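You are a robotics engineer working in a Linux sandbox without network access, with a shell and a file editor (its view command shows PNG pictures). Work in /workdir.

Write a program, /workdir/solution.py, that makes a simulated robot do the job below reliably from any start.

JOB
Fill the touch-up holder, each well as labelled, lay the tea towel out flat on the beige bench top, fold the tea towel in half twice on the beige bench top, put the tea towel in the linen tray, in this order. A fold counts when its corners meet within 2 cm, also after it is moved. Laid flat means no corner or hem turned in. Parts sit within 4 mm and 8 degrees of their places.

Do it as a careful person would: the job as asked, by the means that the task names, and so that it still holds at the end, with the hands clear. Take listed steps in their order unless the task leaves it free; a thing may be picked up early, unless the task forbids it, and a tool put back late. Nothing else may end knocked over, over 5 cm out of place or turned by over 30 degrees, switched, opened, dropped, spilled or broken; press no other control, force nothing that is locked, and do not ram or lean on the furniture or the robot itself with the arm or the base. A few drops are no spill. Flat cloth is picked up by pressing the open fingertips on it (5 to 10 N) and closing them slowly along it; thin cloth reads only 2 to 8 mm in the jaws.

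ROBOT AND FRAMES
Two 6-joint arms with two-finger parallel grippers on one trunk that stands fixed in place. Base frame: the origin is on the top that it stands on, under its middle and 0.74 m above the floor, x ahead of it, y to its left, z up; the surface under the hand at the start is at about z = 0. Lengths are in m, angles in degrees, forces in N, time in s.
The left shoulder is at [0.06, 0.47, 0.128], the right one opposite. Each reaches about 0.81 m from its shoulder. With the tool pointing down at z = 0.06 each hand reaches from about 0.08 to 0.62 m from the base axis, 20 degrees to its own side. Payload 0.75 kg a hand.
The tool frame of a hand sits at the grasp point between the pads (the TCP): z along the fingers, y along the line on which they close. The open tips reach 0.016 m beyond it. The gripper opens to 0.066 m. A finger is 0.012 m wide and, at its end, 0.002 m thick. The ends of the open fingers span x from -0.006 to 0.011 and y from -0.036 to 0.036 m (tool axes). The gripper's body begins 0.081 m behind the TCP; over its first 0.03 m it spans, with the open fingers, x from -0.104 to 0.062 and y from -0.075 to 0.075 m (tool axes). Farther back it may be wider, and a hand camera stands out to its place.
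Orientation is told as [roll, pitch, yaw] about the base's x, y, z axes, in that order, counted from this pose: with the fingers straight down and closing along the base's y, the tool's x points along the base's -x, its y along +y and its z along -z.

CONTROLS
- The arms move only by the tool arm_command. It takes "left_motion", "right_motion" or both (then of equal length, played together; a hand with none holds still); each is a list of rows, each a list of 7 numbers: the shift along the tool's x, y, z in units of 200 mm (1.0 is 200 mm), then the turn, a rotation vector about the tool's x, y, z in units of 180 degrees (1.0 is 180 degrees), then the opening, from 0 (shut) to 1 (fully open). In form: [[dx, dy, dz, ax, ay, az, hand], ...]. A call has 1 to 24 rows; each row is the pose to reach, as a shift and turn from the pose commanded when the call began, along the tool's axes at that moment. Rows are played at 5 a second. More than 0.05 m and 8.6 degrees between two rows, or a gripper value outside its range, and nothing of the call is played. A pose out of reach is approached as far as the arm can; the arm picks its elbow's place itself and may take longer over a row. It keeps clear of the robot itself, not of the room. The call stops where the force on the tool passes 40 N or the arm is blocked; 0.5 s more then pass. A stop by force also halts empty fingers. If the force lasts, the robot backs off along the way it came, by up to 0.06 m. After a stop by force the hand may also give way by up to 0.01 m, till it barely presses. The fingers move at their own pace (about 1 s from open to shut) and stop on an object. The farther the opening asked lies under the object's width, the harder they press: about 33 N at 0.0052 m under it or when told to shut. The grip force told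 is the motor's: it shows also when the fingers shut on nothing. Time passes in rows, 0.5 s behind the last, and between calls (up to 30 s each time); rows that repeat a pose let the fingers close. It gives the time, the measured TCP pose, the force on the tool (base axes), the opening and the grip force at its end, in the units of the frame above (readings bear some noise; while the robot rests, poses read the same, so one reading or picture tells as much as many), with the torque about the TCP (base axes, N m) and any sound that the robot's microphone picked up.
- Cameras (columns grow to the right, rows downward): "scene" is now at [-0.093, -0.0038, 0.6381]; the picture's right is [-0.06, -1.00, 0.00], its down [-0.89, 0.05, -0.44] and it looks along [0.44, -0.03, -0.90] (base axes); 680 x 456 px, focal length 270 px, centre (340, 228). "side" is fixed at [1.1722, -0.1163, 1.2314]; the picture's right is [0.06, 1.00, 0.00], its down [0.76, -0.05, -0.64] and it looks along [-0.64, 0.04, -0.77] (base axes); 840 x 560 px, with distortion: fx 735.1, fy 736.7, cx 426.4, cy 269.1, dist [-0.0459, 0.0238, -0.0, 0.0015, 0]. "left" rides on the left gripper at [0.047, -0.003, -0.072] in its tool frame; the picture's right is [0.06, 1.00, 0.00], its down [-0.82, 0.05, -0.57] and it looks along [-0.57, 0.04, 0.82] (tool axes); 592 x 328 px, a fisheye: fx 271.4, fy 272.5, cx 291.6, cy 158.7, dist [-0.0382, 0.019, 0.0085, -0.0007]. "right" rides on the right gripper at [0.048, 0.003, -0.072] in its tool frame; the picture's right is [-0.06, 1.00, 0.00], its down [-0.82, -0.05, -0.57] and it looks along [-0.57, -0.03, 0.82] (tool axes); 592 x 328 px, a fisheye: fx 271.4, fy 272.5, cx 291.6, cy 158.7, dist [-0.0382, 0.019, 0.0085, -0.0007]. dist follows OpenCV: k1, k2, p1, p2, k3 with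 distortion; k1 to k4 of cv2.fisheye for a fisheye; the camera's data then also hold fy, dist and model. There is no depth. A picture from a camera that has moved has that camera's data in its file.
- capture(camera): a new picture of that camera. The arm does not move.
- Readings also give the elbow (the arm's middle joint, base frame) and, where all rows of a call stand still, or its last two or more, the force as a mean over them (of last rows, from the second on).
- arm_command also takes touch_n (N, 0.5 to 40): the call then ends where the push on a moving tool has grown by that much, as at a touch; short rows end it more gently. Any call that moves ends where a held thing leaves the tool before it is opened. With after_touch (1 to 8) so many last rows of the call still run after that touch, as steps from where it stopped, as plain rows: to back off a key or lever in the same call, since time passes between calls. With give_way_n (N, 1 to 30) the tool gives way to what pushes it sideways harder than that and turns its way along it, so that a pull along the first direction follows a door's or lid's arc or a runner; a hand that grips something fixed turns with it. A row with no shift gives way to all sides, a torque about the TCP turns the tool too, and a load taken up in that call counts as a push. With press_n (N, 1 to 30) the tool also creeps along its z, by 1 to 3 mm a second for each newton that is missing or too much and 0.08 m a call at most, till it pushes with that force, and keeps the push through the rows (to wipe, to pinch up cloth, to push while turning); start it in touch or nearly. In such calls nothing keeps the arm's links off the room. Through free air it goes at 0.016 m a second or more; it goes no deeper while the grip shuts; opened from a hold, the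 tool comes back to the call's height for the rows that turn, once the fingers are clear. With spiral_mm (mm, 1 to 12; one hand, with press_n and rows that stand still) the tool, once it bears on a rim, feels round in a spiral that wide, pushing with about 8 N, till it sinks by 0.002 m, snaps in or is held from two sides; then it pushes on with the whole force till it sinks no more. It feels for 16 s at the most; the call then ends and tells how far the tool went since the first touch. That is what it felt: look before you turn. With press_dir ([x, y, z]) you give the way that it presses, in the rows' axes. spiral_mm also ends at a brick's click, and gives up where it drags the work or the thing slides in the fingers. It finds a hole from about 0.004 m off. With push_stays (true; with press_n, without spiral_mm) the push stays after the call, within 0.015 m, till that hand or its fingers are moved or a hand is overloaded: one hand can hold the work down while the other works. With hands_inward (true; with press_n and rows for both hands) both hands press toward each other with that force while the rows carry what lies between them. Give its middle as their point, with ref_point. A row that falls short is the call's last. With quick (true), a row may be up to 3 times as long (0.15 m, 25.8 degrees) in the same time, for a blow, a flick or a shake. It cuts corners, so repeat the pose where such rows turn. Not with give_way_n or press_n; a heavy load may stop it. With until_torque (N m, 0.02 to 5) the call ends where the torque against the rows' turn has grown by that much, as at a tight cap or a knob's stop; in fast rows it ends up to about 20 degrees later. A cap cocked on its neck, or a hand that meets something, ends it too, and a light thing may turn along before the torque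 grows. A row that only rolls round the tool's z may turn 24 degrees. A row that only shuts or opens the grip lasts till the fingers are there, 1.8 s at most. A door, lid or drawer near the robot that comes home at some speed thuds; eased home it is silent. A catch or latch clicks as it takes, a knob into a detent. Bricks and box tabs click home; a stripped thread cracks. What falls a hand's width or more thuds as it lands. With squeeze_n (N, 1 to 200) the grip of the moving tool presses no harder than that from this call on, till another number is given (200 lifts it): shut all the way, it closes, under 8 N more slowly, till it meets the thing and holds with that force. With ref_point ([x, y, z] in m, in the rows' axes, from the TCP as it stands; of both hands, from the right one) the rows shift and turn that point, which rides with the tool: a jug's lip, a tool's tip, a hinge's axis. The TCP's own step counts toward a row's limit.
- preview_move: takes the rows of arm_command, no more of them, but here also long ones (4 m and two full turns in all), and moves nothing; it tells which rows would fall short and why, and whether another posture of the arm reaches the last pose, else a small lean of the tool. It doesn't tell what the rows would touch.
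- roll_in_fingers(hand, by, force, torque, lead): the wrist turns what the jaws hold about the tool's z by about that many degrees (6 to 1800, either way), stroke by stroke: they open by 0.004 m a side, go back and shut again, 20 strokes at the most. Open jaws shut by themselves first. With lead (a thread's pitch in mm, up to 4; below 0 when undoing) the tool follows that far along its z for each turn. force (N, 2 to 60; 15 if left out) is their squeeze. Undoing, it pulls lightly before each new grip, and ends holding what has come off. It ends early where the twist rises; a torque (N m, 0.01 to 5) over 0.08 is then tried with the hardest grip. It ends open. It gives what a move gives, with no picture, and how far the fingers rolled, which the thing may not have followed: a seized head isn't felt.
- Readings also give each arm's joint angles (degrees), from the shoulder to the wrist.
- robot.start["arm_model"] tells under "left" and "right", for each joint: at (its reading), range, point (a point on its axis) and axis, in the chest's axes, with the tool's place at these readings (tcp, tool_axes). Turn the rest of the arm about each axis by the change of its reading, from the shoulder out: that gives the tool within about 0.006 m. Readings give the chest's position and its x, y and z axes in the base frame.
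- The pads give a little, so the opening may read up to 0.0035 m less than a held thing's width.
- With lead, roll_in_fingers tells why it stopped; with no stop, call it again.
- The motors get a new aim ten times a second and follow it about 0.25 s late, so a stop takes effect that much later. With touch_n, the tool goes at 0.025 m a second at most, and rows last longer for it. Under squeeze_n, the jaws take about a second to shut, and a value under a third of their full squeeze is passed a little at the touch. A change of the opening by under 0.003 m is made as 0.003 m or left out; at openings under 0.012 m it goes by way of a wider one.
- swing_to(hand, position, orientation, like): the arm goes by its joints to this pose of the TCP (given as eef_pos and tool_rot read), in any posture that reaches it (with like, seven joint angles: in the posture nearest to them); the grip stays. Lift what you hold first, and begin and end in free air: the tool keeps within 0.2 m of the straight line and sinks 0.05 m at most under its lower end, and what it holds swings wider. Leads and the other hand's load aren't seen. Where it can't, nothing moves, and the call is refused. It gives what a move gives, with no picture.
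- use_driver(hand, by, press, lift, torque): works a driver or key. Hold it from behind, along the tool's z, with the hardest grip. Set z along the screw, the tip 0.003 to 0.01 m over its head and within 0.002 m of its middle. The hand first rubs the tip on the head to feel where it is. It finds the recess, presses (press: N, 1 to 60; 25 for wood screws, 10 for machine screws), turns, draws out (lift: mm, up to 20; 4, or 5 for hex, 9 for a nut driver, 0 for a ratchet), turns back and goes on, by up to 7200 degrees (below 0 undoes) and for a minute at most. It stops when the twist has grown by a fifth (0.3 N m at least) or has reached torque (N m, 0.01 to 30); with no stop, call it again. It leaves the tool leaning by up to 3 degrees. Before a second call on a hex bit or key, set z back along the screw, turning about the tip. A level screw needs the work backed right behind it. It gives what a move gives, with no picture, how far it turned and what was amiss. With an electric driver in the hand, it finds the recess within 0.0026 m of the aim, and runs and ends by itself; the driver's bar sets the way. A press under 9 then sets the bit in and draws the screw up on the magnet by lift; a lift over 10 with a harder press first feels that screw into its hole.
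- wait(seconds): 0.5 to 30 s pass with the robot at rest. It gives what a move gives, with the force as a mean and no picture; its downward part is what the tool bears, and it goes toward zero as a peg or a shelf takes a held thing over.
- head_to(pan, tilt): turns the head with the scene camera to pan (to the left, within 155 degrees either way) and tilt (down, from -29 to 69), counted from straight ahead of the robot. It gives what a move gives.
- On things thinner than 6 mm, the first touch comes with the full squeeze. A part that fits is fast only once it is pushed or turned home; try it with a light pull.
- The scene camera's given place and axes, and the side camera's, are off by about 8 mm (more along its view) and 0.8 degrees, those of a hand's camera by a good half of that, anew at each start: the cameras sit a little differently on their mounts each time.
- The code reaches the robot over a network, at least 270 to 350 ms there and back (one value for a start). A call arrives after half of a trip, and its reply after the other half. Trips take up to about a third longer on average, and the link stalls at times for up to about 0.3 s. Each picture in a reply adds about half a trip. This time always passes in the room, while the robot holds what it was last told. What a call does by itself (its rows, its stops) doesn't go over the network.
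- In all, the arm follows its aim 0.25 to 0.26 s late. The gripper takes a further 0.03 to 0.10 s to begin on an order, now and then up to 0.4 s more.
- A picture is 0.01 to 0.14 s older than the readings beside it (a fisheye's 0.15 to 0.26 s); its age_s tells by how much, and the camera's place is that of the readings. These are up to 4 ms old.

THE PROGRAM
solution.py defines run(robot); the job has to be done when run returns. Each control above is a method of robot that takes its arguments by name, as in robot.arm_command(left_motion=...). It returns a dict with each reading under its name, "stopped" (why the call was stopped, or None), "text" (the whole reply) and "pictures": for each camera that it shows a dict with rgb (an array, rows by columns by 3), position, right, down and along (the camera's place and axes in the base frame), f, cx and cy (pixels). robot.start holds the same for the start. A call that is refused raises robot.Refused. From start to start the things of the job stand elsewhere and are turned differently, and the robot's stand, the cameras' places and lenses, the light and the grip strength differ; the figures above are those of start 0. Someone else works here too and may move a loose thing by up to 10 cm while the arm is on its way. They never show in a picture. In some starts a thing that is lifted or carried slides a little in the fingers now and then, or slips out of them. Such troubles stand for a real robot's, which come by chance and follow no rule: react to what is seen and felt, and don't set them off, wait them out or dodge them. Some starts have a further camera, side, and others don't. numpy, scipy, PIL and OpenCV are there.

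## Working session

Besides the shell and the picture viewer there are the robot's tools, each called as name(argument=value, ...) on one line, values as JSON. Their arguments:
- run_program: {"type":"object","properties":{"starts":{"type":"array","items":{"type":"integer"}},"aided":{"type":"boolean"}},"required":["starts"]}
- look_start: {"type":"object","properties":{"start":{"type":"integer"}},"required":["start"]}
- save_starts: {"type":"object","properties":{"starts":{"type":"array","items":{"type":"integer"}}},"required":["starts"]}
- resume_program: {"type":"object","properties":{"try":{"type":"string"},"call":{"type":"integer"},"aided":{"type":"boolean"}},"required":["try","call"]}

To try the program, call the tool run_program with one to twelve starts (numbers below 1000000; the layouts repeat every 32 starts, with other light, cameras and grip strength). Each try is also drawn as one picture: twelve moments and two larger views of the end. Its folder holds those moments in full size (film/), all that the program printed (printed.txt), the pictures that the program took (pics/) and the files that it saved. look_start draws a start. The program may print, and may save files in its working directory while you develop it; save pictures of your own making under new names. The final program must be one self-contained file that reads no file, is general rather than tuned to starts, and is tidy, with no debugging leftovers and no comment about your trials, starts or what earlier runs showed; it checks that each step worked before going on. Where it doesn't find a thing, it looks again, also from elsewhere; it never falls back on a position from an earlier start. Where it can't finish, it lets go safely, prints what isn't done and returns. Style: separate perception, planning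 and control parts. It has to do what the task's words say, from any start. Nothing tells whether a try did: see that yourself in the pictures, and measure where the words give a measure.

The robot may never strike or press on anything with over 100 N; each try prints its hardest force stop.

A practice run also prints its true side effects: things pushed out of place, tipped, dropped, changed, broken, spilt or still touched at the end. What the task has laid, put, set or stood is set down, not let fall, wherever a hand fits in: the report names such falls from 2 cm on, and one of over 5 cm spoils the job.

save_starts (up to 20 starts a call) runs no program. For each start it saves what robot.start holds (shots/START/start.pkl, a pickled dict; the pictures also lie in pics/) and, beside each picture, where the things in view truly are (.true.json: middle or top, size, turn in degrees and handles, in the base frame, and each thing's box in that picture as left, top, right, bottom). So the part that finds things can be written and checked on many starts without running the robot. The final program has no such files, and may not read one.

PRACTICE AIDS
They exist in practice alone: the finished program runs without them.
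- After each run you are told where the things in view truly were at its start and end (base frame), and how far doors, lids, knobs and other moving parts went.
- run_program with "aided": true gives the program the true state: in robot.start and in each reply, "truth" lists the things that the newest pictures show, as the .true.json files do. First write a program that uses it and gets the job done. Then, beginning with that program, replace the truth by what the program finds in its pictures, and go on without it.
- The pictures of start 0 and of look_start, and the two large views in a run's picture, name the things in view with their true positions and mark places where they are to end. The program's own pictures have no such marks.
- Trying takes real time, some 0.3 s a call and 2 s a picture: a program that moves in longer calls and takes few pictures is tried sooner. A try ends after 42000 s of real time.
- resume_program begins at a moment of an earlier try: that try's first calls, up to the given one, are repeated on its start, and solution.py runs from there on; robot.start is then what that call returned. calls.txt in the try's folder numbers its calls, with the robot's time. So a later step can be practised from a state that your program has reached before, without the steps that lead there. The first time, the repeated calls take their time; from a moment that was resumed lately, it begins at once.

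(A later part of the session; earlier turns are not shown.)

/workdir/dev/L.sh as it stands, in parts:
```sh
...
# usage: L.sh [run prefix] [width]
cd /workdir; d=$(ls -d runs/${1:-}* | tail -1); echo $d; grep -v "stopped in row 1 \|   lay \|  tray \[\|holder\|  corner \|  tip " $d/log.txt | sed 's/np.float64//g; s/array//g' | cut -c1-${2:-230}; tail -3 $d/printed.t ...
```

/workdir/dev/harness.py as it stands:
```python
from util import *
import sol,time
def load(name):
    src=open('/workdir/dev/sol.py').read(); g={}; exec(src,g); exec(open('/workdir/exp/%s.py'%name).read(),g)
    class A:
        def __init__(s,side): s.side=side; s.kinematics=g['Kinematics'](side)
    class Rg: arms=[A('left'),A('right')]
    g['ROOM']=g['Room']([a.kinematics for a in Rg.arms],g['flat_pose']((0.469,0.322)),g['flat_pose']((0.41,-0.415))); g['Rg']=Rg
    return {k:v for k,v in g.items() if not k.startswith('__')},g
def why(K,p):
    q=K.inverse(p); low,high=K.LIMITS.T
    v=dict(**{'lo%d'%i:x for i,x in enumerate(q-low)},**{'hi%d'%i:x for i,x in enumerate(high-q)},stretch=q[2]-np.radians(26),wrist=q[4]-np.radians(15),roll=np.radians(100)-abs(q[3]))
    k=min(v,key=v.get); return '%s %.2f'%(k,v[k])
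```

View /workdir/tmp/a.png

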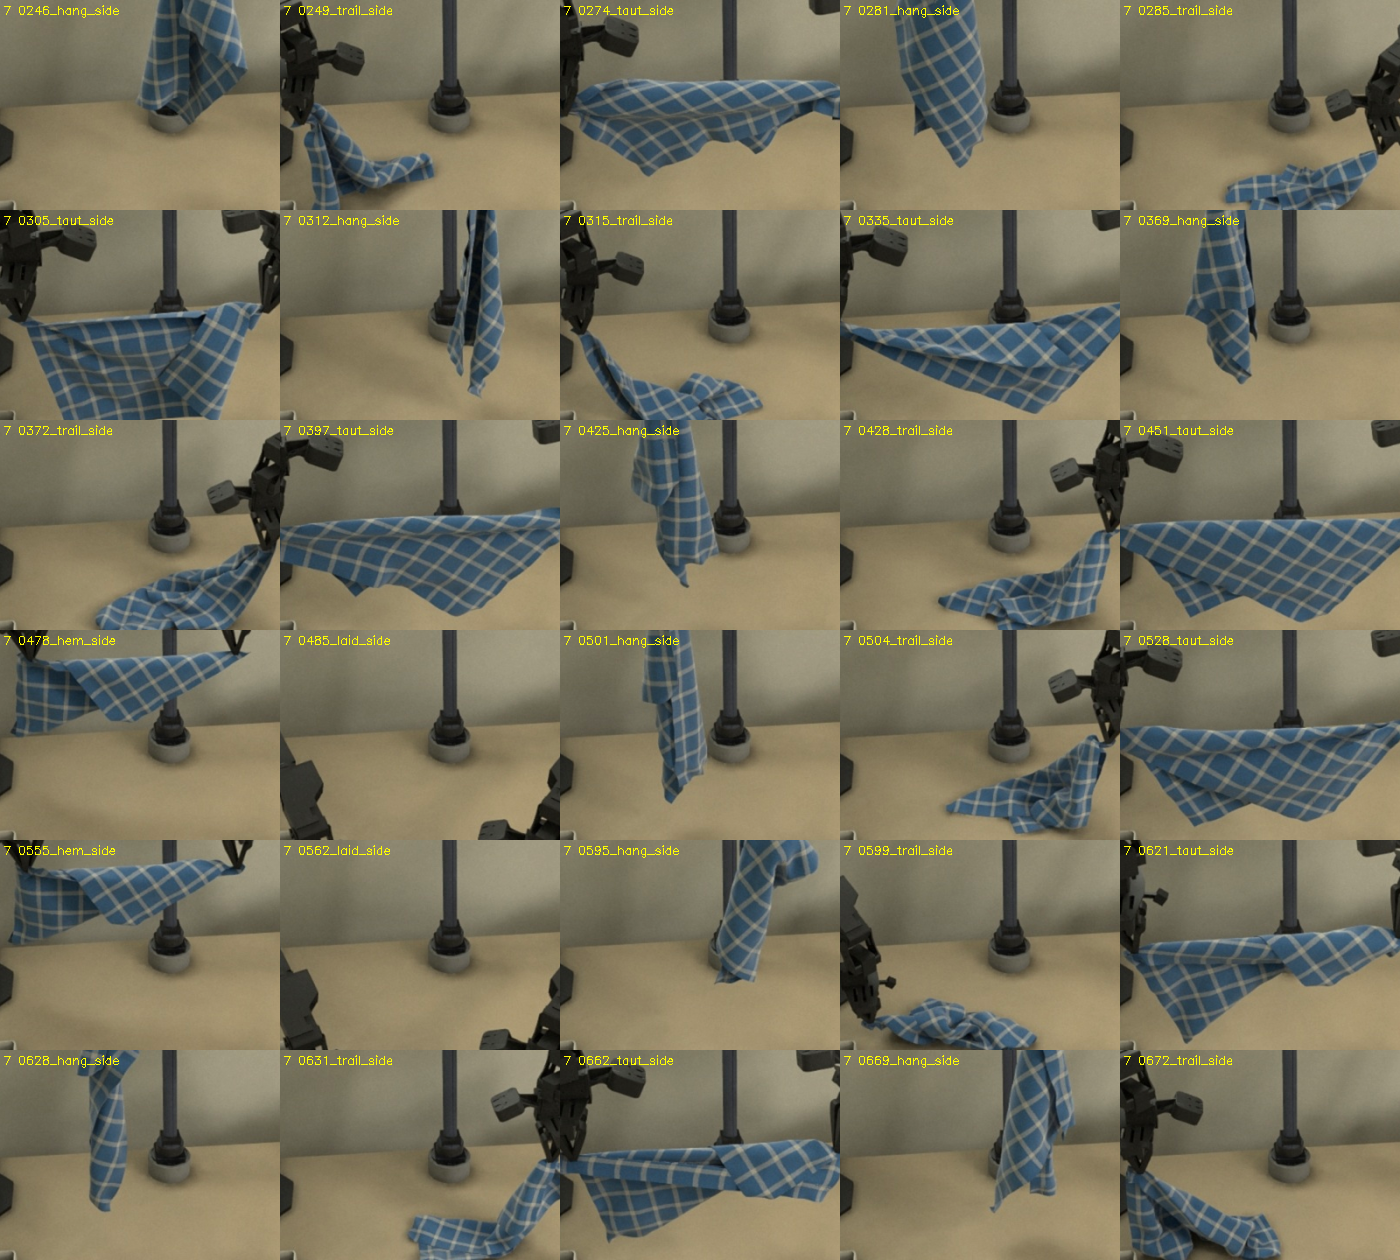

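```bash
cd /workdir && ls -tr exp | tr '\n' ' '; echo; ls runs | tr '\n' ' '; echo; for f in $(ls -tr exp/*.py | tail -45); do echo "$f: $(head -c 150 $f | tr '\n' ' ')"; done | cut -c1-170; grep -l quick exp/*.py runs/*/solution.py | head
```

```text
e1.py e2.py common.py e3.py e4.py e6.py e7.py e5.py e8.py tw.py e9.py e10.py e11.py e12.py e13.py e14.py e15.py e16.py tw2.py e17.py e18.py tw3.py e19.py e20.py e21.py e22.py tw4.py e23.py e24.py e26.py tw5.py e25.py e28.py tw6.py e27.py tw7.py e29.py e30.py tw8.py e31.py e32.py tw9.py r1.py e33.py e34.py e35.py e36.py e37.py e38.py f2.py f3.py r2.py resume.py pv.py cap.py 
003_start0 004_start1 004_start3 004_start6 005_start14 006_start0 007_start0 008_start0 009_start0 009_start20 009_start7 010_start0 011_start20 011_start7 012_start12 013_start12 014_start0 014_start12 015_start0 015_start1 015_start2 015_start3 015_start4 015_start5 016_start0 016_start3 017_start3 018_start0 019_start0 020_start0 021_start0 022_start0 023_start0 024_start0 025_start0 026_start0 027_start0 028_start0 029_start0 030_start0 031_start0 032_start0 033_start0 034_start0 035_start0 036_start0 037_start0 038_start0 039_start0 040_start0 041_start0 042_start0 043_start0 044_start0 045_start0 046_start0 047_start0 048_start0 049_start0 050_start0 051_start0 052_start0 053_start0 054_start0 055_start0 056_start0 057_start0 058_start0 059_start0 060_start0 061_start0 062_start0 063_start0 064_start0 065_start0 066_start0 067_start0 068_start0 069_start0 070_start0 071_start10 071_start20 071_start3 071_start6 071_start7 071_start9 072_start6 073_start10 073_start20 073_start3 073_start7 073_start8 073_start9 
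exp/e9.py: exec(open('/workdir/exp/tw.py').read()) def run(robot):     rig,holder,bench=begin(robot,'/workdir/runs/016_start0/cal.pkl'); L,R=rig.arms     y=-0.05
exp/e10.py: exec(open('/workdir/exp/tw2.py').read()) def run(robot):     rig,holder,bench=begin(robot,'/workdir/runs/016_start0/cal.pkl'); L,R=rig.arms     y=-0.0
exp/e11.py: exec(open('/workdir/exp/tw2.py').read()) def run(robot):     rig,holder,bench=begin(robot,'/workdir/runs/016_start0/cal.pkl'); L,R=rig.arms     y=-0.0
exp/e12.py: exec(open('/workdir/exp/tw2.py').read()) def run(robot):     rig,holder,bench=begin(robot,'/workdir/runs/016_start0/cal.pkl'); L,R=rig.arms     dump('
exp/e13.py: exec(open('/workdir/exp/tw2.py').read()) def run(robot):     rig,holder,bench=begin(robot,'/workdir/runs/016_start0/cal.pkl'); L,R=rig.arms     pl=pin
exp/e14.py: exec(open('/workdir/exp/tw2.py').read()) def run(robot):     rig,holder,bench=begin(robot,'/workdir/runs/016_start0/cal.pkl'); L,R=rig.arms     report
exp/e15.py: exec(open('/workdir/exp/tw2.py').read()) def run(robot):     rig,holder,bench=begin(robot,'/workdir/runs/016_start0/cal.pkl'); L,R=rig.arms     for ki
exp/e16.py: exec(open('/workdir/exp/tw2.py').read()) def run(robot):     rig,holder,bench=begin(robot,'/workdir/runs/016_start0/cal.pkl'); L,R=rig.arms     rig.ca
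exp/tw2.py: exec(open('/workdir/exp/tw.py').read()) def tool_at(tip,R): return Pose(np.asarray(tip,float)-R@FINGERTIP,R) def bench_pose(a,spot,ridge,z=0.0,prefer=
exp/e17.py: exec(open('/workdir/exp/tw2.py').read()) def run(robot):     rig,holder,bench=begin(robot,'/workdir/runs/016_start0/cal.pkl'); L,R=rig.arms     rig.ca
exp/e18.py: exec(open('/workdir/exp/tw3.py').read()) def run(robot):     rig,holder,bench=begin(robot,'/workdir/runs/016_start0/cal.pkl'); L,R=rig.arms     for k 
exp/tw3.py: exec(open('/workdir/exp/tw2.py').read()) def grab(rig,a,centre,u,gap,press=6,high=0.125,step=0.005,squeeze=None,lift=0.04,z=0.0,tries=3,deeper=None): 
exp/e19.py: exec(open('/workdir/exp/tw3.py').read()) def run(robot):     rig,holder,bench=begin(robot,'/workdir/runs/016_start0/cal.pkl'); L,R=rig.arms     c=tell
exp/e20.py: exec(open('/workdir/exp/tw4.py').read()) def run(robot):     rig=setup(robot); L,R=rig.arms; c=corners()[:,:2]; x0,y=0.19,-0.02; P={}; out,gap=0.009,0
exp/e21.py: exec(open('/workdir/exp/tw4.py').read()) def run(robot):     rig=setup(robot); L,R=rig.arms; P={}; out,gap,side=0.005,0.045,0.022; M={}     for a,i,j,
exp/e22.py: exec(open('/workdir/exp/tw4.py').read()) def run(robot):     rig=setup(robot); L,R=rig.arms; P={}; out,gap,side=0.005,0.045,0.022; M={}     for a,i,j,
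exp/tw4.py: exec(open('/workdir/exp/tw3.py').read()) from scipy.spatial import cKDTree class Room(Obstacles):     def __init__(self,arms,holder,tray):         sup
exp/e23.py: exec(open('/workdir/exp/tw4.py').read()) def run(robot):     rig=setup(robot); L,R=rig.arms     def axes():         c=corners()[:,:2]; v=unit(c[3]-c[0
exp/e24.py: exec(open('/workdir/exp/tw5.py').read()) def run(robot):     rig=setup(robot); L,R=rig.arms; P={}; out,gap,side=0.003,0.040,0.008; l0,l1=np.radians([-
exp/e26.py: exec(open('/workdir/exp/tw5.py').read()) def tilt_of(R): return np.degrees(np.arcsin(R[2,1])) def run(robot):     rig=setup(robot); L,R=rig.arms     c
exp/tw5.py: exec(open('/workdir/exp/tw4.py').read()) def take2(rig,goals,gap,press=7,squeeze=200,step=0.005,lift=0.02,high=0.15):     """goals: arm -> pose with t
exp/e25.py: exec(open('/workdir/exp/tw5.py').read()) def run(robot):     rig=setup(robot); L,R=rig.arms     c=corners()[:,:2]; v=unit(c[3]-c[0]); f=-left_of(v)   
exp/e28.py: exec(open('/workdir/exp/tw6.py').read()) def run(robot):     rig=setup(robot); L,R=rig.arms; LAY.update(trace=2,hang_tilt=0.3)     c=corners()[:,:2]; 
exp/tw6.py: exec(open('/workdir/exp/tw5.py').read()) def pinch_options(K,spot,u,gap,z=0.0):     out=[]     for flip in (0,np.pi):         yaw=heading(u)+np.pi/2+f
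exp/e27.py: exec(open('/workdir/exp/tw6.py').read()) def strip(n):     c=corners()[:,:2]; v=unit(c[3]+c[2]-c[0]-c[1]); f=left_of(v); f=f*np.sign(f@n); return c.me
exp/tw7.py: exec(open('/workdir/exp/tw6.py').read()) def iron(rig,a,t,d,inset=0.028):     g=plan_pinch(rig,a,t+inset*d,d,0.066); approach(rig,a,g,0.03,0.12); touc
exp/e29.py: exec(open('/workdir/exp/tw7.py').read()) def run(robot):     rig=setup(robot); L,R=rig.arms; LAY.update(hang_tilt=0.4)     c=tell(rig,'start')     for
exp/e30.py: exec(open('/workdir/exp/tw8.py').read()) def run(robot):     rig=setup(robot); L,R=rig.arms; V=variant(); LAY.update(hang_tilt=1.0,shallow=0.14,dip=0.
exp/tw8.py: exec(open('/workdir/exp/tw7.py').read()) import fcntl def variant():     with open('/workdir/tmp/queue.txt','r+') as f:         fcntl.flock(f,fcntl.LO
exp/e31.py: exec(open('/workdir/exp/tw8.py').read()) def run(robot):     rig=setup(robot); L,R=rig.arms; LAY.update(hang_tilt=0.3)     c=tell(rig,'start')     for
exp/e32.py: exec(open('/workdir/exp/tw9.py').read()) def run(robot):     rig=setup(robot); L,R=rig.arms; V=variant(); n=np.array([-1.0,0.0]); mid=(tip(L)+tip(R))[
exp/tw9.py: exec(open('/workdir/exp/tw8.py').read()) def release2(rig,n,gap=0.04):     for a in rig.arms: rig.regain_command(a)     rig.travel({a:[Pose(a.aim.p+0.
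exp/r1.py: exec(open('/workdir/exp/resume.py').read()) def resume(robot,cal,folds=0):     rig=Rig(robot); holder,bench=load_cal(rig,cal); save_cal(rig,holder,ben
exp/e33.py: exec(open('/workdir/exp/r1.py').read()) def quality(name):     c=corners(); D=length(c[:,None]-c)*1000     # shortening of each corner, from the three
exp/e34.py: exec(open('/workdir/exp/r1.py').read()) def quality(name):     c=corners(); D=length(c[:,None]-c)*1000     # shortening of each corner, from the three
exp/e35.py: exec(open('/workdir/exp/r1.py').read()) def quality(name):     c=corners(); D=length(c[:,None]-c)*1000     # shortening of each corner, from the three
exp/e36.py: exec(open('/workdir/exp/r1.py').read()) def quality(name):     c=corners(); D=length(c[:,None]-c)*1000     log('Q',name,'01 %.0f 32 %.0f 03 %.0f 12 %.
exp/e37.py: exec(open('/workdir/exp/r1.py').read()) def shake(rig,offsets,name,**opt):     arms=rig.arms; offsets=list(offsets)+[np.zeros(3)]*2     st=rig.play({a
exp/e38.py: exec(open('/workdir/exp/r1.py').read()) def hshot(rig,name):     v=rig.overview(bare_bench=False); c=corners(); uv=v.project(c); lo=np.clip(uv.min(0)-
exp/f2.py: exec(open('/workdir/exp/r1.py').read()) import fcntl def variant():     with open('/workdir/tmp/queue.txt','r+') as f:         fcntl.flock(f,fcntl.LOC
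exp/f3.py: exec(open('/workdir/exp/r1.py').read()) import fcntl def variant():     with open('/workdir/tmp/queue.txt','r+') as f:         fcntl.flock(f,fcntl.LOC
exp/r2.py: exec(open('/workdir/exp/r1.py').read()) def run(robot):     rig,job=resume(robot,'/workdir/runs/016_start0/cal.pkl'); job.STEPS=5     try: job.run()  
exp/resume.py: def load_cal(rig,path):     d=pickle.load(open(path,'rb'))     for a,(j,m) in zip(rig.arms,d['arms']): a.kinematics.joint_errors=j; a.mount=Pose(*m)  
exp/pv.py: def run(robot):     rig=Rig(robot)     for a in rig.arms: rig.regain_command(a)     park(rig,*rig.arms)     rng=np.random.default_rng(0); out=[]     w
exp/cap.py: DEV.update(cap=1200, lenient=True) 
exp/e37.py
exp/e38.py
runs/055_start0/solution.py
runs/056_start0/solution.py
```

```bash
cd /workdir && cat src/10_geometry.py | sed -n 1,253p
```

```text
# ======================================================================================
# Geometry: poses, the arms' kinematics and the cameras
# ======================================================================================

UP = np.array([0.0, 0.0, 1.0])
FINGERS_DOWN = np.diag([-1.0, 1.0, -1.0])
FULL_GAP = 0.066
TIP_LENGTH = 0.016
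FINGERTIP = np.array([0.004, 0.0, TIP_LENGTH])

Pose = namedtuple("Pose", "p R")


def unit(v):
    v = np.asarray(v, float)
    return v / np.maximum(np.linalg.norm(v, axis=-1, keepdims=True), 1e-12)


def length(v):
    return np.linalg.norm(v, axis=-1)


def at(xy, z):
    """Points at height z over the given places."""
    xy = np.asarray(xy, float)[..., :2]
    return np.concatenate([xy, np.broadcast_to(z, xy.shape[:-1])[..., None]], axis=-1)


def heading(v):
    return np.arctan2(v[1], v[0])


def direction(angle):
    return np.stack([np.cos(angle), np.sin(angle)], axis=-1)


def left_of(v):
    return np.stack([-v[..., 1], v[..., 0]], axis=-1)


def wrap(angle, period=2 * np.pi):
    return (angle + period / 2) % period - period / 2


def turn(vector):
    return Rotation.from_rotvec(vector).as_matrix()


def turn_between(a, b):
    """The rotation vector, in base axes, that takes orientation a to orientation b."""
    return Rotation.from_matrix(b @ a.T).as_rotvec()


def about_y(a):
    c, s = np.cos(a), np.sin(a)
    return np.array([[c, 0, s], [0, 1, 0], [-s, 0, c]])


def about_z(a):
    c, s = np.cos(a), np.sin(a)
    return np.array([[c, -s, 0], [s, c, 0], [0, 0, 1]])


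def pointing_down(yaw, lean=0.0, lean_heading=None):
    """A tool orientation: fingers down, then leant so that they point toward lean_heading."""
    toward = yaw if lean_heading is None else lean_heading
    axis = np.array([np.sin(toward), -np.cos(toward), 0.0])
    return turn(axis * lean) @ about_z(yaw) @ FINGERS_DOWN


def blend(a, b, t):
    return Pose(a.p + t * (b.p - a.p), turn(t * turn_between(a.R, b.R)) @ a.R)


def compose(a, b):
    return Pose(a.p + a.R @ b.p, a.R @ b.R)


def relative(a, b):
    """Pose b as seen from pose a."""
    return Pose(a.R.T @ (b.p - a.p), a.R.T @ b.R)


def nudged(pose, shift_and_turn):
    return Pose(pose.p + shift_and_turn[:3], turn(shift_and_turn[3:]) @ pose.R)


def pivoted(pose, pivot, shift_and_turn):
    """A pose turned about a pivot, and shifted."""
    R = turn(shift_and_turn[3:])
    return Pose(pivot + shift_and_turn[:3] + R @ (pose.p - pivot), R @ pose.R)


def flat_pose(xy, yaw=0.0, z=0.0):
    return Pose(at(xy, z), about_z(yaw))


def placed(pose, points):
    return pose.p + np.asarray(points) @ pose.R.T


def tip_of(pose):
    """The point between the fingertips."""
    return placed(pose, FINGERTIP)


def tool_at(tip, R):
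    return Pose(np.asarray(tip, float) - R @ FINGERTIP, R)


def moved(pose, offset):
    return Pose(pose.p + offset, pose.R)


def yaw_of(R):
    """The yaw that an orientation has once its fingers are brought straight down."""
    axis = np.cross(R[:, 2], -UP)
    return heading(-(turn(unit(axis) * np.arctan2(length(axis), -R[2, 2])) @ R)[:, 0])


class Kinematics:
    """One arm's joints, and the fixed errors between its readings and its true pose."""

    UPPER_ARM = np.array([0.06, 0.0, 0.30])
    FOREARM = 0.30
    HAND = 0.20
    LIMITS = np.radians([[-175, 175], [-104, 70], [2, 178], [-175, 175], [-105, 126], [-175, 175]])

    def __init__(self, side):
        self.mirror = 1.0 if side == "right" else -1.0
        self.shoulder = np.array([0.06, -0.47 * self.mirror, 0.128])
        self.joint_errors = np.zeros(6)

    def from_readings(self, degrees):
        m = self.mirror
        return np.radians(np.delete(degrees, 2)) * [m, 1, 1, m, 1, m]

    def links(self, q):
        """The elbow, the wrist and the tool pose."""
        waist = about_z(q[0])
        elbow = self.shoulder + waist @ about_y(q[1]) @ self.UPPER_ARM
        forearm = waist @ about_y(q[1] + q[2])
        wrist = elbow + self.FOREARM * forearm[:, 2]
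        R = forearm @ about_z(q[3]) @ about_y(q[4]) @ about_z(q[5])
        return elbow, wrist, Pose(wrist + self.HAND * R[:, 2], R)

    def forward(self, q):
        return self.links(q)[2]

    def inverse(self, pose):
        """The elbow-up joints for a pose; a pose beyond reach gives the stretched arm."""
        d = pose.p - self.HAND * pose.R[:, 2] - self.shoulder
        upper, fore, span = length(self.UPPER_ARM), self.FOREARM, length(d)
        crank = np.arctan2(self.UPPER_ARM[0], self.UPPER_ARM[2])
        inner = np.arccos(np.clip((upper ** 2 + span ** 2 - fore ** 2) / (2 * upper * span), -1, 1))
        bend = np.arccos(np.clip((span ** 2 - upper ** 2 - fore ** 2) / (2 * upper * fore), -1, 1))
        q = np.zeros(6)
        q[:3] = heading(d), np.arctan2(length(d[:2]), d[2]) - inner - crank, bend + crank
        w = (about_z(q[0]) @ about_y(q[1] + q[2])).T @ pose.R
        q[3:] = np.arctan2(w[1, 2], w[0, 2]), np.arccos(np.clip(w[2, 2], -1, 1)), np.arctan2(w[2, 1], -w[2, 0])
        return q

    def margin(self, pose):
        """How far the pose keeps the joints from their limits and from stretched postures."""
        q = self.inverse(pose)
        low, high = self.LIMITS.T
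        stretched = q[2] - np.radians(26)
        straight_wrist = q[4] - np.radians(15)
        rolled = np.radians(100) - abs(q[3])
        return min((q - low).min(), (high - q).min(), stretched, straight_wrist, rolled)

    def shifted(self, pose, q, errors):
        a, b = self.forward(q), self.forward(q + errors)
        return Pose(pose.p + b.p - a.p, b.R @ a.R.T @ pose.R)

    def true_pose(self, read, q):
        return self.shifted(read, q, self.joint_errors)

    def read_pose(self, true):
        """The reading that the arm shows when the tool truly is at this pose."""
        return self.shifted(true, self.inverse(true), -self.joint_errors)

    def azimuth(self, point):
        return heading(np.asarray(point)[:2] - self.shoulder[:2])


class View:
    """A picture with the lens and the pose of the camera that took it."""

    def __init__(self, picture):
        self.rgb = np.asarray(picture["rgb"])
        u, _, v = np.linalg.svd(np.array([picture["right"], picture["down"], picture["along"]], float).T)
        self.given = self.pose = Pose(np.array(picture["position"], float), u @ v)
        self.focal = np.array([picture["f"], picture.get("fy", picture["f"])], float)
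        self.centre = np.array([picture["cx"], picture["cy"]], float)
        self.fisheye = np.array(picture["dist"], float) if picture.get("model") == "fisheye" else None
        self.blocked = np.zeros(self.rgb.shape[:2], np.uint8)
        if self.fisheye is not None:
            rows, cols = np.indices(self.blocked.shape)
            self.blocked[np.hypot(cols - self.centre[0], rows - self.centre[1]) > 0.48 * self.rgb.shape[1]] = 1

    def _bend(self, angle):
        return 1 + np.polyval(np.append(self.fisheye[::-1], 0.0), angle ** 2)

    def pixels(self, local):
        if self.fisheye is None:
            return local[..., :2] / np.maximum(local[..., 2:], 1e-3) * self.focal + self.centre
        radius = np.maximum(length(local[..., :2]), 1e-9)
        angle = np.minimum(np.arctan2(radius, local[..., 2]), 1.5)
        return local[..., :2] * (angle * self._bend(angle) / radius)[..., None] * self.focal + self.centre

    def project(self, points):
        return self.pixels((np.asarray(points, float) - self.pose.p) @ self.pose.R)

    def local_rays(self, uv):
        m = (np.asarray(uv, float) - self.centre) / self.focal
        if self.fisheye is None:
            return unit(at(m, 1.0))
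        angle = bent = np.maximum(length(m), 1e-9)
        for _ in range(8):
            angle = bent / self._bend(angle)
        return at(m * (np.sin(angle) / bent)[..., None], np.cos(angle))

    def rays(self, uv):
        return self.local_rays(uv) @ self.pose.R.T

    def on_level(self, uv, z):
        """Where the rays through these pixels meet the level plane at height z."""
        rays = self.rays(uv)
        return self.pose.p + rays * ((z - self.pose.p[2]) / np.minimum(rays[..., 2], -1e-3))[..., None]

    def sample(self, image, uv, outside=0.0):
        """Values of an image of this view's size at pixel positions of any shape."""
        uv = np.asarray(uv, np.float32)
        flat = uv.reshape(-1, 2)
        grid = np.resize(flat, (len(flat) // 1024 + 1, 1024, 2))
        values = cv2.remap(image, grid, None, cv2.INTER_LINEAR, borderValue=(outside,) * 4)
        return values.reshape((-1,) + image.shape[2:])[:len(flat)].reshape(uv.shape[:-1] + image.shape[2:])

    def sees(self, uv):
        return self.sample(self.blocked.astype(np.float32), uv, outside=1.0) < 0.01

    def outline_of(self, points):
        """A mask of the convex body that these points span."""
        mask = np.zeros_like(self.blocked)
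        points = np.asarray(points, float).reshape(-1, 3)
        points = points[(points - self.pose.p) @ self.pose.R[:, 2] > 0.005]
        if len(points) > 2:
            hull = cv2.convexHull(np.round(np.clip(self.project(points), -2000, 2000) * 8).astype(np.int32))
            cv2.fillConvexPoly(mask, hull, 1, shift=3)
        return mask
```

```bash
cd /workdir && for d in runs/059* runs/06* runs/070*; do echo "== $d"; grep -h "VAR\|variant\|  line \|true ends\|touch \|SHUT\|pinched TRUE\|fold_down\|in_tray\|strip TRUE" $d/log.txt | sed 's/np.float64//g; s/array//g' | cut -c1-175 | awk '/touch/{k=$4; last[k]=$0; next} /SHUT/{for(k in last) print last[k]; delete last} {print}'; done | head -120; sed -n 1,60p exp/f3.py | cut -c1-220
```

```text
== runs/059_start0
[3 834] VARIANT rise=0.025,least_gap=0.001
[6 840] strip TRUE [[534, 25, 5], [529, 25, 7], [109, 79, 3], [107, 83, 1]] 01 5 32 5 03 431 12 423 02 428 13 426 open 0.51 top 0.01
[8 844]   line right [8.4 3.8]
[10 848]    touch right miss -1.2 [1.5 2.9 4.3]
[17 863]   SHUT right 0.048 8 gap 0.0046 0.0046 [ 0.2991 -0.0695  0.0285]
[18 863] pinched TRUE [[520, 6, 5], [515, 5, 7], [114, 63, 3], [112, 66, 1]] 01 5 32 4 03 412 12 405 02 410 13 408 open 0.47 top 0.044
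[20 868]   line left [ 2. -2.]
[22 872]    touch left miss 0.1 [-0.4 -4.   0.9]
[28 889]   SHUT left 0.048 8 gap 0.0065 0.0063 [0.3193 0.0385 0.0251]
[29 889] pinched TRUE [[503, 20, 6], [485, 24, 7], [128, 69, 3], [126, 72, 1]] 01 18 32 4 03 381 12 360 02 378 13 362 open 0.44 top 0.048
[48 917] fold_down TRUE [[373, 62, 8], [359, 60, 10], [364, 54, 1], [376, 55, 4]] 01 14 32 12 03 9 12 12 02 14 13 19 open 0.25 top 0.03
== runs/060_start0
[3 834] VARIANT rise=0.0,least_gap=0.001
[6 840] strip TRUE [[534, 25, 5], [529, 25, 7], [109, 79, 3], [107, 83, 1]] 01 5 32 5 03 431 12 423 02 428 13 426 open 0.51 top 0.01
[8 844]   line right [7.8 4.8]
[10 848]    touch right miss -1.6 [2.  2.8 4.3]
[14 860]   SHUT right 0.048 8 gap 0.0045 0.0045 [ 0.3027 -0.0628  0.0052]
[15 860] pinched TRUE [[527, 9, 5], [522, 9, 7], [111, 63, 3], [109, 66, 1]] 01 5 32 4 03 422 12 415 02 419 13 417 open 0.49 top 0.022
[17 865]   line left [  3.4 -11.9]
[19 870]    touch left miss 0.5 [ 0.3 -1.5  1. ]
[22 877]   SHUT left 0.048 8 gap 0.0025 0.0025 [0.3226 0.0506 0.0021]
[23 877] pinched TRUE [[527, 10, 6], [515, 14, 7], [134, 85, 3], [122, 80, 1]] 01 13 32 13 03 411 12 388 02 400 13 399 open 0.47 top 0.024
[42 906] fold_down TRUE [[410, -15, 4], [375, 56, 5], [371, 56, 1], [382, -29, 1]] 01 79 32 86 03 31 12 6 02 81 13 85 open 0.29 top 0.032
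== runs/061_start0
[3 834] VARIANT rise=0.04,z=0.006
[6 840] strip TRUE [[534, 25, 5], [529, 25, 7], [109, 79, 3], [107, 83, 1]] 01 5 32 5 03 431 12 423 02 428 13 426 open 0.51 top 0.01
[8 844]   line right [8.4 4.3]
[14 854]    touch right miss -1.1 [1.6 3.4 4.3]
[20 866]   SHUT right 0.048 8 gap 0.0043 0.0043 [ 0.3001 -0.067   0.0441]
[21 866] pinched TRUE [[518, 7, 5], [513, 6, 7], [117, 59, 3], [115, 62, 1]] 01 5 32 4 03 407 12 400 02 404 13 402 open 0.46 top 0.058
[23 872]   line left [3.5 0. ]
[33 890]   SHUT left 0.0075 0.0043 [0.3173 0.0449 0.0039]
[34 890] pinched TRUE [[489, 27, 5], [484, 25, 7], [148, 71, 3], [139, 68, 1]] 01 6 32 10 03 352 12 339 02 344 13 348 open 0.4 top 0.071
[53 918] fold_down TRUE [[374, 65, 7], [355, 70, 9], [341, 82, 1], [370, 61, 3]] 01 20 32 36 03 7 12 20 02 38 13 18 open 0.25 top 0.042
== runs/062_start0
[3 834] VARIANT rise=0.04,press=1
[6 839] strip TRUE [[534, 25, 5], [529, 25, 7], [109, 79, 3], [107, 83, 1]] 01 5 32 5 03 431 12 423 02 428 13 426 open 0.51 top 0.01
[8 843]   line right [7.9 4.3]
[10 847]    touch right miss -1.0 [1.5 4.  4.3]
[16 859]   SHUT right 0.048 8 gap 0.0046 0.0043 [ 0.2996 -0.0687  0.0427]
[17 859] pinched TRUE [[520, 5, 5], [514, 4, 7], [117, 61, 3], [115, 64, 1]] 01 6 32 4 03 409 12 401 02 407 13 404 open 0.47 top 0.057
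[19 864]   line left [ 5.  -1.3]
[21 868]    touch left miss 1.2 [ 0.8 -3.5  1.1]
[26 883]   SHUT left 0.0043 0.0043 [0.3201 0.0408 0.0024]
[27 883] pinched TRUE [[503, 18, 6], [490, 22, 7], [132, 66, 3], [130, 69, 1]] 01 14 32 4 03 377 12 361 02 374 13 363 open 0.43 top 0.061
[46 911] fold_down TRUE [[380, 56, 9], [357, 63, 9], [364, 52, 1], [375, 51, 6]] 01 24 32 12 03 8 12 15 02 18 13 22 open 0.27 top 0.028
== runs/063_start0
[3 834] VARIANT rise=0.06,z=0.008,gap=0.055
[6 839] strip TRUE [[534, 25, 5], [529, 25, 7], [109, 79, 3], [107, 83, 1]] 01 5 32 5 03 431 12 423 02 428 13 426 open 0.51 top 0.01
[8 843]   line right [7.9 4.3]
[10 847]    touch right miss -0.9 [1.3 2.9 4.3]
[17 862]   SHUT right 0.048 8 gap 0.0046 0.0046 [ 0.302  -0.0616  0.063 ]
[18 862] pinched TRUE [[514, 5, 5], [508, 5, 7], [125, 56, 3], [123, 59, 1]] 01 6 32 4 03 395 12 386 02 392 13 389 open 0.45 top 0.078
[20 867]   line left [-19.9  -1.6]
[30 885]   SHUT left 0.0046 0.0046 [0.3145 0.0444 0.006 ]
[31 885] pinched TRUE [[473, 27, 5], [467, 28, 7], [179, 74, 3], [177, 77, 1]] 01 6 32 4 03 300 12 292 02 298 13 294 open 0.33 top 0.106
[50 914] fold_down TRUE [[343, 59, 3], [346, 67, 7], [320, 97, 1], [331, 95, 7]] 01 9 32 13 03 38 12 40 02 44 13 32 open 0.24 top 0.05
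== runs/064_start0
[3 834] VARIANT pinches=[(0.062,8)],rise=0.02,gap=0.036,z=0.006,hang=0.193
[6 839] strip TRUE [[534, 25, 5], [529, 25, 7], [109, 79, 3], [107, 83, 1]] 01 5 32 5 03 431 12 423 02 428 13 426 open 0.51 top 0.01
[8 843]   line right [7.9 4.3]
[10 847]    touch right miss -1.1 [1.6 3.4 4.2]
[16 871]   SHUT right 0.062 8 gap 0.0092 0.004 [ 0.3001 -0.068   0.0247]
[17 871] pinched TRUE [[519, 8, 5], [514, 8, 7], [118, 48, 3], [116, 51, 1]] 01 5 32 4 03 405 12 398 02 403 13 400 open 0.46 top 0.042
[19 876]   line left [ 4. -3.]
[29 897]   SHUT left 0.0054 0.0054 [0.3178 0.0487 0.0038]
[30 897] pinched TRUE [[508, 22, 5], [503, 21, 7], [123, 51, 3], [120, 54, 1]] 01 5 32 5 03 389 12 381 02 386 13 384 open 0.44 top 0.046
[49 925] fold_down TRUE [[378, 56, 5], [372, 58, 8], [363, 49, 1], [380, 42, 1]] 01 7 32 18 03 15 12 15 02 17 13 19 open 0.26 top 0.03
== runs/065_start0
[3 834] VARIANT pinches=[(0.062,8)],rise=0.035,gap=0.03,z=0.014,hang=0.193
[6 839] strip TRUE [[534, 25, 5], [529, 25, 7], [109, 79, 3], [107, 83, 1]] 01 5 32 5 03 431 12 423 02 428 13 426 open 0.51 top 0.01
[8 843]   line right [7.4 3.8]
[10 847]    touch right miss -0.9 [1.3 3.  4.2]
[16 865]   SHUT right 0.062 8 gap 0.0092 0.004 [ 0.2999 -0.0686  0.037 ]
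[17 865] pinched TRUE [[518, 9, 5], [513, 8, 7], [118, 45, 3], [116, 48, 1]] 01 5 32 4 03 404 12 397 02 402 13 399 open 0.46 top 0.053
[19 870]   line left [ 2.5 -2. ]
[29 887]   SHUT left 0.0042 0.0042 [0.3166 0.0472 0.0125]
[30 887] pinched TRUE [[505, 18, 5], [499, 18, 7], [130, 48, 3], [127, 51, 1]] 01 6 32 5 03 379 12 370 02 376 13 374 open 0.42 top 0.068
[49 915] fold_down TRUE [[374, 67, 5], [365, 70, 8], [354, 61, 1], [374, 53, 1]] 01 10 32 22 03 15 12 16 02 21 13 20 open 0.26 top 0.037
== runs/066_start0
[3 834] VARIANT pinches=[(0.062,8)],rise=0.012,press=1,gap=0.048,hang=0.193
[6 839] strip TRUE [[534, 25, 5], [529, 25, 7], [109, 79, 3], [107, 83, 1]] 01 5 32 5 03 431 12 423 02 428 13 426 open 0.51 top 0.01
[8 843]   line right [7.9 4.3]
[10 847]    touch right miss -1.5 [1.9 3.4 4.2]
[16 859]   SHUT right 0.062 8 gap 0.0034 0.0037 [ 0.3002 -0.0681  0.0195]
[17 859] pinched TRUE [[520, 9, 5], [515, 9, 7], [120, 47, 3], [117, 50, 1]] 01 5 32 5 03 405 12 397 02 402 13 400 open 0.45 top 0.038
[19 864]   line left [-3.5 -7.3]
[21 869]    touch left miss 1.1 [ 0.7 -3.2  0.8]
[26 878]   SHUT left 0.0061 0.0061 [0.3179 0.0466 0.0025]
[27 878] pinched TRUE [[509, 27, 5], [503, 26, 7], [122, 47, 3], [118, 50, 1]] 01 6 32 5 03 392 12 382 02 388 13 386 open 0.44 top 0.041
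[46 907] fold_down TRUE [[377, 55, 3], [372, 54, 6], [360, 35, 1], [378, 28, 1]] 01 6 32 19 03 27 12 23 02 26 13 27 open 0.26 top 0.03
== runs/067_start0
[3 834] VARIANT press=3
[6 840] strip TRUE [[534, 25, 5], [529, 25, 7], [109, 79, 3], [107, 83, 1]] 01 5 32 5 03 431 12 423 02 428 13 426 open 0.51 top 0.01
[9 848]   line left [-0.4 -2.5]
[10 848]   line right [7.8 4.8]
[25 872]    touch left miss 0.1 [ 0.  -0.9  0.9]
[16 858]    touch right miss 0.8 [-0.4  3.4  4.1]
[31 890]   SHUT [0.0061, 0.0024] [([0.3209, 0.0423, 0.0023]), ([ 0.2963, -0.0691,  0.0058])]
[33 890] pinched TRUE [[514, 21, 5], [509, 20, 8], [126, 77, 3], [124, 80, 1]] 01 6 32 4 03 394 12 387 02 392 13 390 open 0.47 top 0.026
[55 923] fold_down TRUE [[383, 41, 8], [375, 41, 10], [367, 45, 1], [382, 39, 5]] 01 8 32 17 03 4 12 13 02 18 13 9 open 0.25 top 0.029
== runs/068_start0
[3 834] VARIANT press=1.5,gaps=(0.044,0.052)
[6 839] strip TRUE [[534, 25, 5], [529, 25, 7], [109, 79, 3], [107, 83, 1]] 01 5 32 5 03 431 12 423 02 428 13 426 open 0.51 top 0.01
[9 848]   line left [-0.4 -2.5]
[10 848]   line right [7.9 3.8]
[20 865]    touch left miss 1.3 [ 1.  -3.   1.1]
[16 858]    touch right miss -0.5 [1.1 4.4 4.4]
[25 879]   SHUT [0.0027, 0.0039] [([0.3224, 0.0412, 0.0024]), ([ 0.2985, -0.0722,  0.0055])]
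[27 879] pinched TRUE [[518, 15, 5], [513, 14, 7], [129, 80, 3], [127, 83, 1]] 01 5 32 4 03 397 12 390 02 394 13 392 open 0.47 top 0.024
[49 912] fold_down TRUE [[390, -43, 24], [378, 42, 5], [365, 59, 1], [352, -73, 1]] 01 88 32 133 03 54 12 22 02 108 13 118 open 0.29 top 0.033
== runs/069_start0
[3 834] VARIANT press=6
[6 839] strip TRUE [[534, 25, 5], [529, 25, 7], [109, 79, 3], [107, 83, 1]] 01 5 32 5 03 431 12 423 02 428 13 426 open 0.51 top 0.01
[9 848]   line left [-0.4 -2. ]
[10 848]   line right [8.3 5.8]
[20 864]    touch left miss 1.3 [ 0.9 -2.6  0.8]
[16 858]    touch right miss 0.8 [-0.2  4.3  4.2]
[24 874]   SHUT [0.0067, 0.0042] [([0.3224, 0.0401, 0.002 ]), ([ 0.2984, -0.0663,  0.0054])]
exec(open('/workdir/exp/r1.py').read())
import fcntl
def variant():
    with open('/workdir/tmp/queue.txt','r+') as f:
        fcntl.flock(f,fcntl.LOCK_EX); lines=f.read().splitlines(); f.seek(0); f.truncate(); f.write('\n'.join(lines[1:])+'\n')
    v=eval('dict(%s)'%lines[0]); log('VARIANT',lines[0]); return v
V={}; P={}
plain=Folding.pinch_end
def pinch_end(self,arm,fold,plan):
    if fold is FIRST_FOLD: return plain(self,arm,fold,plan)
    if arm is self.rig.left: return P[arm]
    hands=self.hands; arms=self.rig.arms; ends=plan.ends; gaps=V.get('gaps',(0.048,0.048)); inward=unit(ends[::-1]-ends)
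    for a,pose,g in zip(arms,plan.pinches,gaps): hands.go_to(a,moved(pose,HOVER*UP),g)
    found=np.array([self.watch.fold_line_at(a,e,i,0.0) for a,e,i in zip(arms,ends,inward)])
    aside=left_of(inward[0]); found+=np.clip((ends-found).mean(0)@aside,-0.003,0.003)*aside
    for a,pose,shift in list(zip(arms,plan.pinches,at(found-ends,0.0)))[::-1]:
        hands.touch_exactly(a,moved(pose,shift)); hands.level(a,6)
    self.rig.play({a:[a.command]*4 for a in arms},{a:[a.told_gap]*4 for a in arms},press_n=V['press']); log('  pressing',[a.force for a in arms],[a.tip for a in arms])
    hands.shut(arms,V['press']); log('  SHUT',[a.gap for a in arms],[a.tip for a in arms])
    for a in arms: P[a]=a.pose
    show('shut',self.rig.look(arms[0]).rgb[0:280,100:490]); side_shot(self.rig,'pinched'); hands.rise(arms,0.03)
    return P[arm]
Folding.pinch_end=pinch_end
def run(robot):
    global SECOND_FOLD
    rig,job=resume(robot,'/workdir/runs/016_start0/cal.pkl',1); V.update(variant()); job.STEPS=V.get('steps',1)
    SECOND_FOLD=SECOND_FOLD._replace(**{k:v for k,v in V.items() if k in Fold._fields})
    try: job.run()
    except Trouble as t: print('END',t)
    side_shot(rig,'end')
```

```bash
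cd /workdir && sed -n 1,125p src/30_plan.py && cat exp/r1.py exp/resume.py | cut -c1-260 && sed -n 1,25p dev/t52.py | cut -c1-200 && python3 -c "
import pickle
for s in (3,7,8):
    import glob; print(pickle.load(open(glob.glob('runs/073_start%d/d*cal.pkl'%s)[0],'rb'))['bench'])"; ls runs/073_start3/*cal.pkl; grep -n "^ *39[01]\b\|^ *23[12]\b" runs/073_start3/calls.txt | cut -c1-150
```

```text
# ======================================================================================
# Planning: where to look from, and how to take and set the containers
# ======================================================================================

SAFE_HEIGHT = 0.17
CAMERA_PLACE = np.array([0.0475, 0.0, -0.072])
CLEAR_SIGHT = unit([-0.35, 0.0, 0.94])


def parking_pose(kinematics):
    return Pose(np.array([0.31, kinematics.shoulder[1] * 1.03, 0.25]), pointing_down(0.0))


def looking_at(point, R, distance):
    """The tool pose from which the hand camera sees a point ahead of the fingertips."""
    return Pose(point - R @ (CAMERA_PLACE + distance * CLEAR_SIGHT), R)


def calibration_poses(kinematics, point, count):
    """Tool poses in varied postures from which a point is seen from above, as near as the arm can get."""
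    def good(pose):
        sight = unit(placed(pose, CAMERA_PLACE) - point)
        return pose.p[2] > SAFE_HEIGHT and sight[2] > 0.56 and kinematics.margin(pose) > 0.05

    toward = kinematics.azimuth(point)
    poses = []
    for yaw, lean, aside in np.radians([(0, 0, 0), (60, 0, 0), (25, 25, 70), (0, -22, 0), (-25, 25, -70), (-60, 0, 0),
                                        (0, 33, 0), (-50, 38, 0), (-85, 48, 0), (-20, 35, -20), (20, 35, 15),
                                        (50, 38, 0), (85, 48, 0), (0, 28, 0)]):
        R = pointing_down(toward + yaw, lean, toward + aside)
        poses += itertools.islice(filter(good, (looking_at(point, R, far) for far in np.arange(0.24, 0.55, 0.01))), 1)
    return poses[:count]


def arc(kinematics, start, goal, pieces=6, roll_delay=1.0):
    """Poses from start to goal along which the joints and the height change evenly; the roll may lag or lead."""
    first, last = kinematics.inverse(start), kinematics.inverse(goal)
    powers = np.array([1, 1, 1, 1, 1, roll_delay])
    return [raised(kinematics.forward(first + t ** powers * (last - first)), start.p[2] + t * (goal.p[2] - start.p[2]))
            for t in np.linspace(0, 1, pieces + 1)[1:-1]] + [goal]


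def raised(pose, z):
    return Pose(at(pose.p, z), pose.R)


def skin(corners, spacing=0.008):
    """Points on the faces of a box-like solid with these eight corners."""
    grid = corners.reshape(2, 2, 2, 3)
    shares = [np.linspace(0, 1, int(length(np.diff(grid, axis=axis)).max() / spacing) + 2) for axis in range(3)]
    mesh = box(*shares)
    mesh = mesh[((mesh == 0) | (mesh == 1)).any(axis=1)]
    u, v, w = (np.stack([1 - share, share], axis=1) for share in mesh.T)
    return np.einsum("ni,nj,nk,ijkd->nd", u, v, w, grid)


@functools.lru_cache(maxsize=64)
def hand_skin(gap):
    return np.vstack([skin(part, 0.007) for part in finger_parts(gap)] + [skin(part, 0.014) for part in hand_parts()])


class Obstacles:
    """Upright columns and the holder, which a hand has to keep clear of."""

    def __init__(self, arms, holder, containers):
        self.holder = holder
        columns = [(0.0, 0.0, POST_RADIUS, 1.0), (0.0, 0.0, 0.06, 0.06)]
        for kinematics in arms:
            columns += [(*kinematics.shoulder[:2], *size) for size in ((FOOT_RADIUS, 0.09), (0.06, 0.18))]
        for kind, pose in containers.items():
            if stands(pose):
                columns += [(*pose.p[:2], radius, pose.p[2] + z + 0.002) for radius, z in profile(kind)[3::2]]
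            else:
                along = placed(pose, np.linspace(0.1, 0.9, 5)[:, None] * kind.height * UP)
                columns += [(x, y, kind.radius + 0.003, z + kind.radius) for x, y, z in along]
        self.columns = np.array(columns)

    def clearance(self, points):
        """The least distance of the points from any obstacle; below zero where they are inside one."""
        def distance(aside, above):
            return np.hypot(np.maximum(aside, 0), np.maximum(above, 0)) + np.minimum(np.maximum(aside, above), 0)

        columns = self.columns[length(self.columns[:, :2] - points[:, :2].mean(axis=0)) < 0.32]
        gaps = distance(length(points[:, None, :2] - columns[:, :2]) - columns[:, 2], points[:, 2:] - columns[:, 3])
        local = (points - self.holder.p) @ self.holder.R
        from_holder = distance((np.abs(local[:, :2]) - HOLDER_HALF).max(axis=1), local[:, 2] - HOLDER_TOP + 0.008)
        return min(gaps.min(initial=1.0), from_holder.min())


Grasp = namedtuple("Grasp", "pose gap clearance cost")
PAD_MIDDLE = np.array([0.003, 0.0, 0.0])
ENOUGH_CLEARANCE = 0.012
YAWS = np.radians(np.arange(-160, 161, 10))


def grip_height(kind):
    """As low as the well allows for a short container, and on the body for a bottle."""
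    return max(0.047, kind.height - (0.042 if kind.bottle else 0.020))


def best_hand_pose(kinematics, obstacles, options, gap):
    """Of poses with their costs, the reachable one that leaves the hand the most room for its cost."""
    points = hand_skin(gap)
    best = None
    for pose, cost in sorted(options, key=lambda option: option[1]):
        if best and cost >= best.cost:
            break
        if min(kinematics.margin(pose), kinematics.margin(raised(pose, SAFE_HEIGHT + 0.015))) > 0.03:
            clearance = min(obstacles.clearance(placed(pose, points)), 4 * placed(pose, points)[:, 2].min())
            cost += max(ENOUGH_CLEARANCE - clearance, 0.0)
            if best is None or cost < best.cost:
                best = Grasp(pose, gap, clearance, cost)
    return best


def tool_for(held, bottom, R):
    """The tool pose near orientation R that holds the container upright with its bottom at a point."""
    axis = R @ held.R[:, 2]
    upright = turn(unit(np.cross(axis, UP)) * np.arccos(np.clip(axis[2], -1, 1))) @ R
    return Pose(bottom - upright @ held.p, upright)


def plan_setting(kinematics, obstacles, kind, held, bottom):
exec(open('/workdir/exp/resume.py').read())
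def resume(robot,cal,folds=0):
    rig=Rig(robot); holder,bench=load_cal(rig,cal); save_cal(rig,holder,bench)
    for a in rig.arms: a.told_gap=FULL_GAP if a.gap>0.02 else 0.0; rig.regain_command(a)
    rig.overview()
    stock=Stock([a.kinematics for a in rig.arms],holder,bench); stock.seated=set(KINDS)
    job=TowelJob(rig,stock); job.folds=folds
    return rig,job
def load_cal(rig,path):
    d=pickle.load(open(path,'rb'))
    for a,(j,m) in zip(rig.arms,d['arms']): a.kinematics.joint_errors=j; a.mount=Pose(*m)
    rig.head_mount=Pose(*d['head_mount']) if 'head_mount' in d else relative(rig.capture('scene').given,Pose(*d['head']))
    return Pose(*d['holder']),d['bench']
def save_cal(rig,holder,bench):
    dump('cal', dict(arms=[(a.kinematics.joint_errors, tuple(a.mount)) for a in rig.arms], head_mount=tuple(rig.head_mount), holder=tuple(holder), bench=bench))
from harness import *
import sol
sol.log=lambda *a:None
KL,KR=Kinematics('left'),Kinematics('right'); Ks=[KL,KR]
for cx,cy in ((0.26,-0.07),(0.26,-0.02),(0.21,-0.02),(0.21,-0.07),(0.21,-0.12),(0.26,-0.12)):
    room=Room(Ks,flat_pose((cx+0.215,cy+0.34)),flat_pose((cx+0.15,cy-0.395))); lane=room.lane
    res=[]
    for x,dy,ang in ((0.25,0,0),(0.24,-0.02,3),(0.24,0.02,-3),(0.28,0.02,0),(0.34,0,0),(0.375,0,0),(0.385,0.02,3),(0.385,-0.02,-3)):
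        u=direction(np.pi/2+np.radians(ang)); c=np.array([x,lane+dy])
        res.append(int(plan_fold(Ks,room,FIRST_FOLD,np.array([c+0.2175*u,c-0.2175*u])) is not None))
    pin=[]
    for x,w in ((0.10,-1),(0.13,-1),(0.22,-1),(0.42,1),(0.52,1)):
        for k,s in zip(Ks,(1,-1)):
            inw=unit(np.array([-w,-s])); p=plan_pinch(k,room,at(np.array([x,lane+s*0.2175])+0.035*inw,0.),inw,0.05,30); pin.append(None if p is None else round(np.degrees(np.arccos(-p.R[2,2]))))
    lay=[]
    for x0,x1,half,top,yaws in ((0.125,0.475,.195,.262,(-45,45)),(0.49,0.14,.195,.262,(45,-45)),(0.49,0.165,.24,.24,(0,0)),(0.49,0.165,.24,.24,(90,90))):
        hs=[Hand(k,reaching(k,np.array([x0,lane+s*half,0.3]),pointing_down(np.radians(y)))) for k,s,y in zip(Ks,(1,-1),yaws)]
        rs=plan_lay(room,hs,x1,top)
        lay.append(([round(room.for_route(k,r)*1000) for k,r in zip(Ks,rs)],(tip_of(rs[1][-1])[:2]*1000).round().tolist()))
    g=place_for_second_fold(room); f2=[]
    for dx,dy,ang in ((0,0,0),(0.01,0.01,5),(-0.01,-0.01,-5),(0.01,0.01,-8)):
        u=direction(np.pi/2+np.radians(ang)); c=g.p[:2]+[dx,dy]
        f2.append(int(plan_fold(Ks,room,SECOND_FOLD,np.array([c+0.073*u,c-0.073*u])) is not None))
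    print('RES',cx,cy,res,pin,'\n    ',lay,g.p[:2],f2)
[0.564 0.632]
[0.612 0.632]
[0.564 0.584]
runs/073_start3/d0043_cal.pkl
231:231 367.5 s swing_to
232:232 367.8 s capture
390:390 668.5 s arm_command
391:391 668.8 s capture
```

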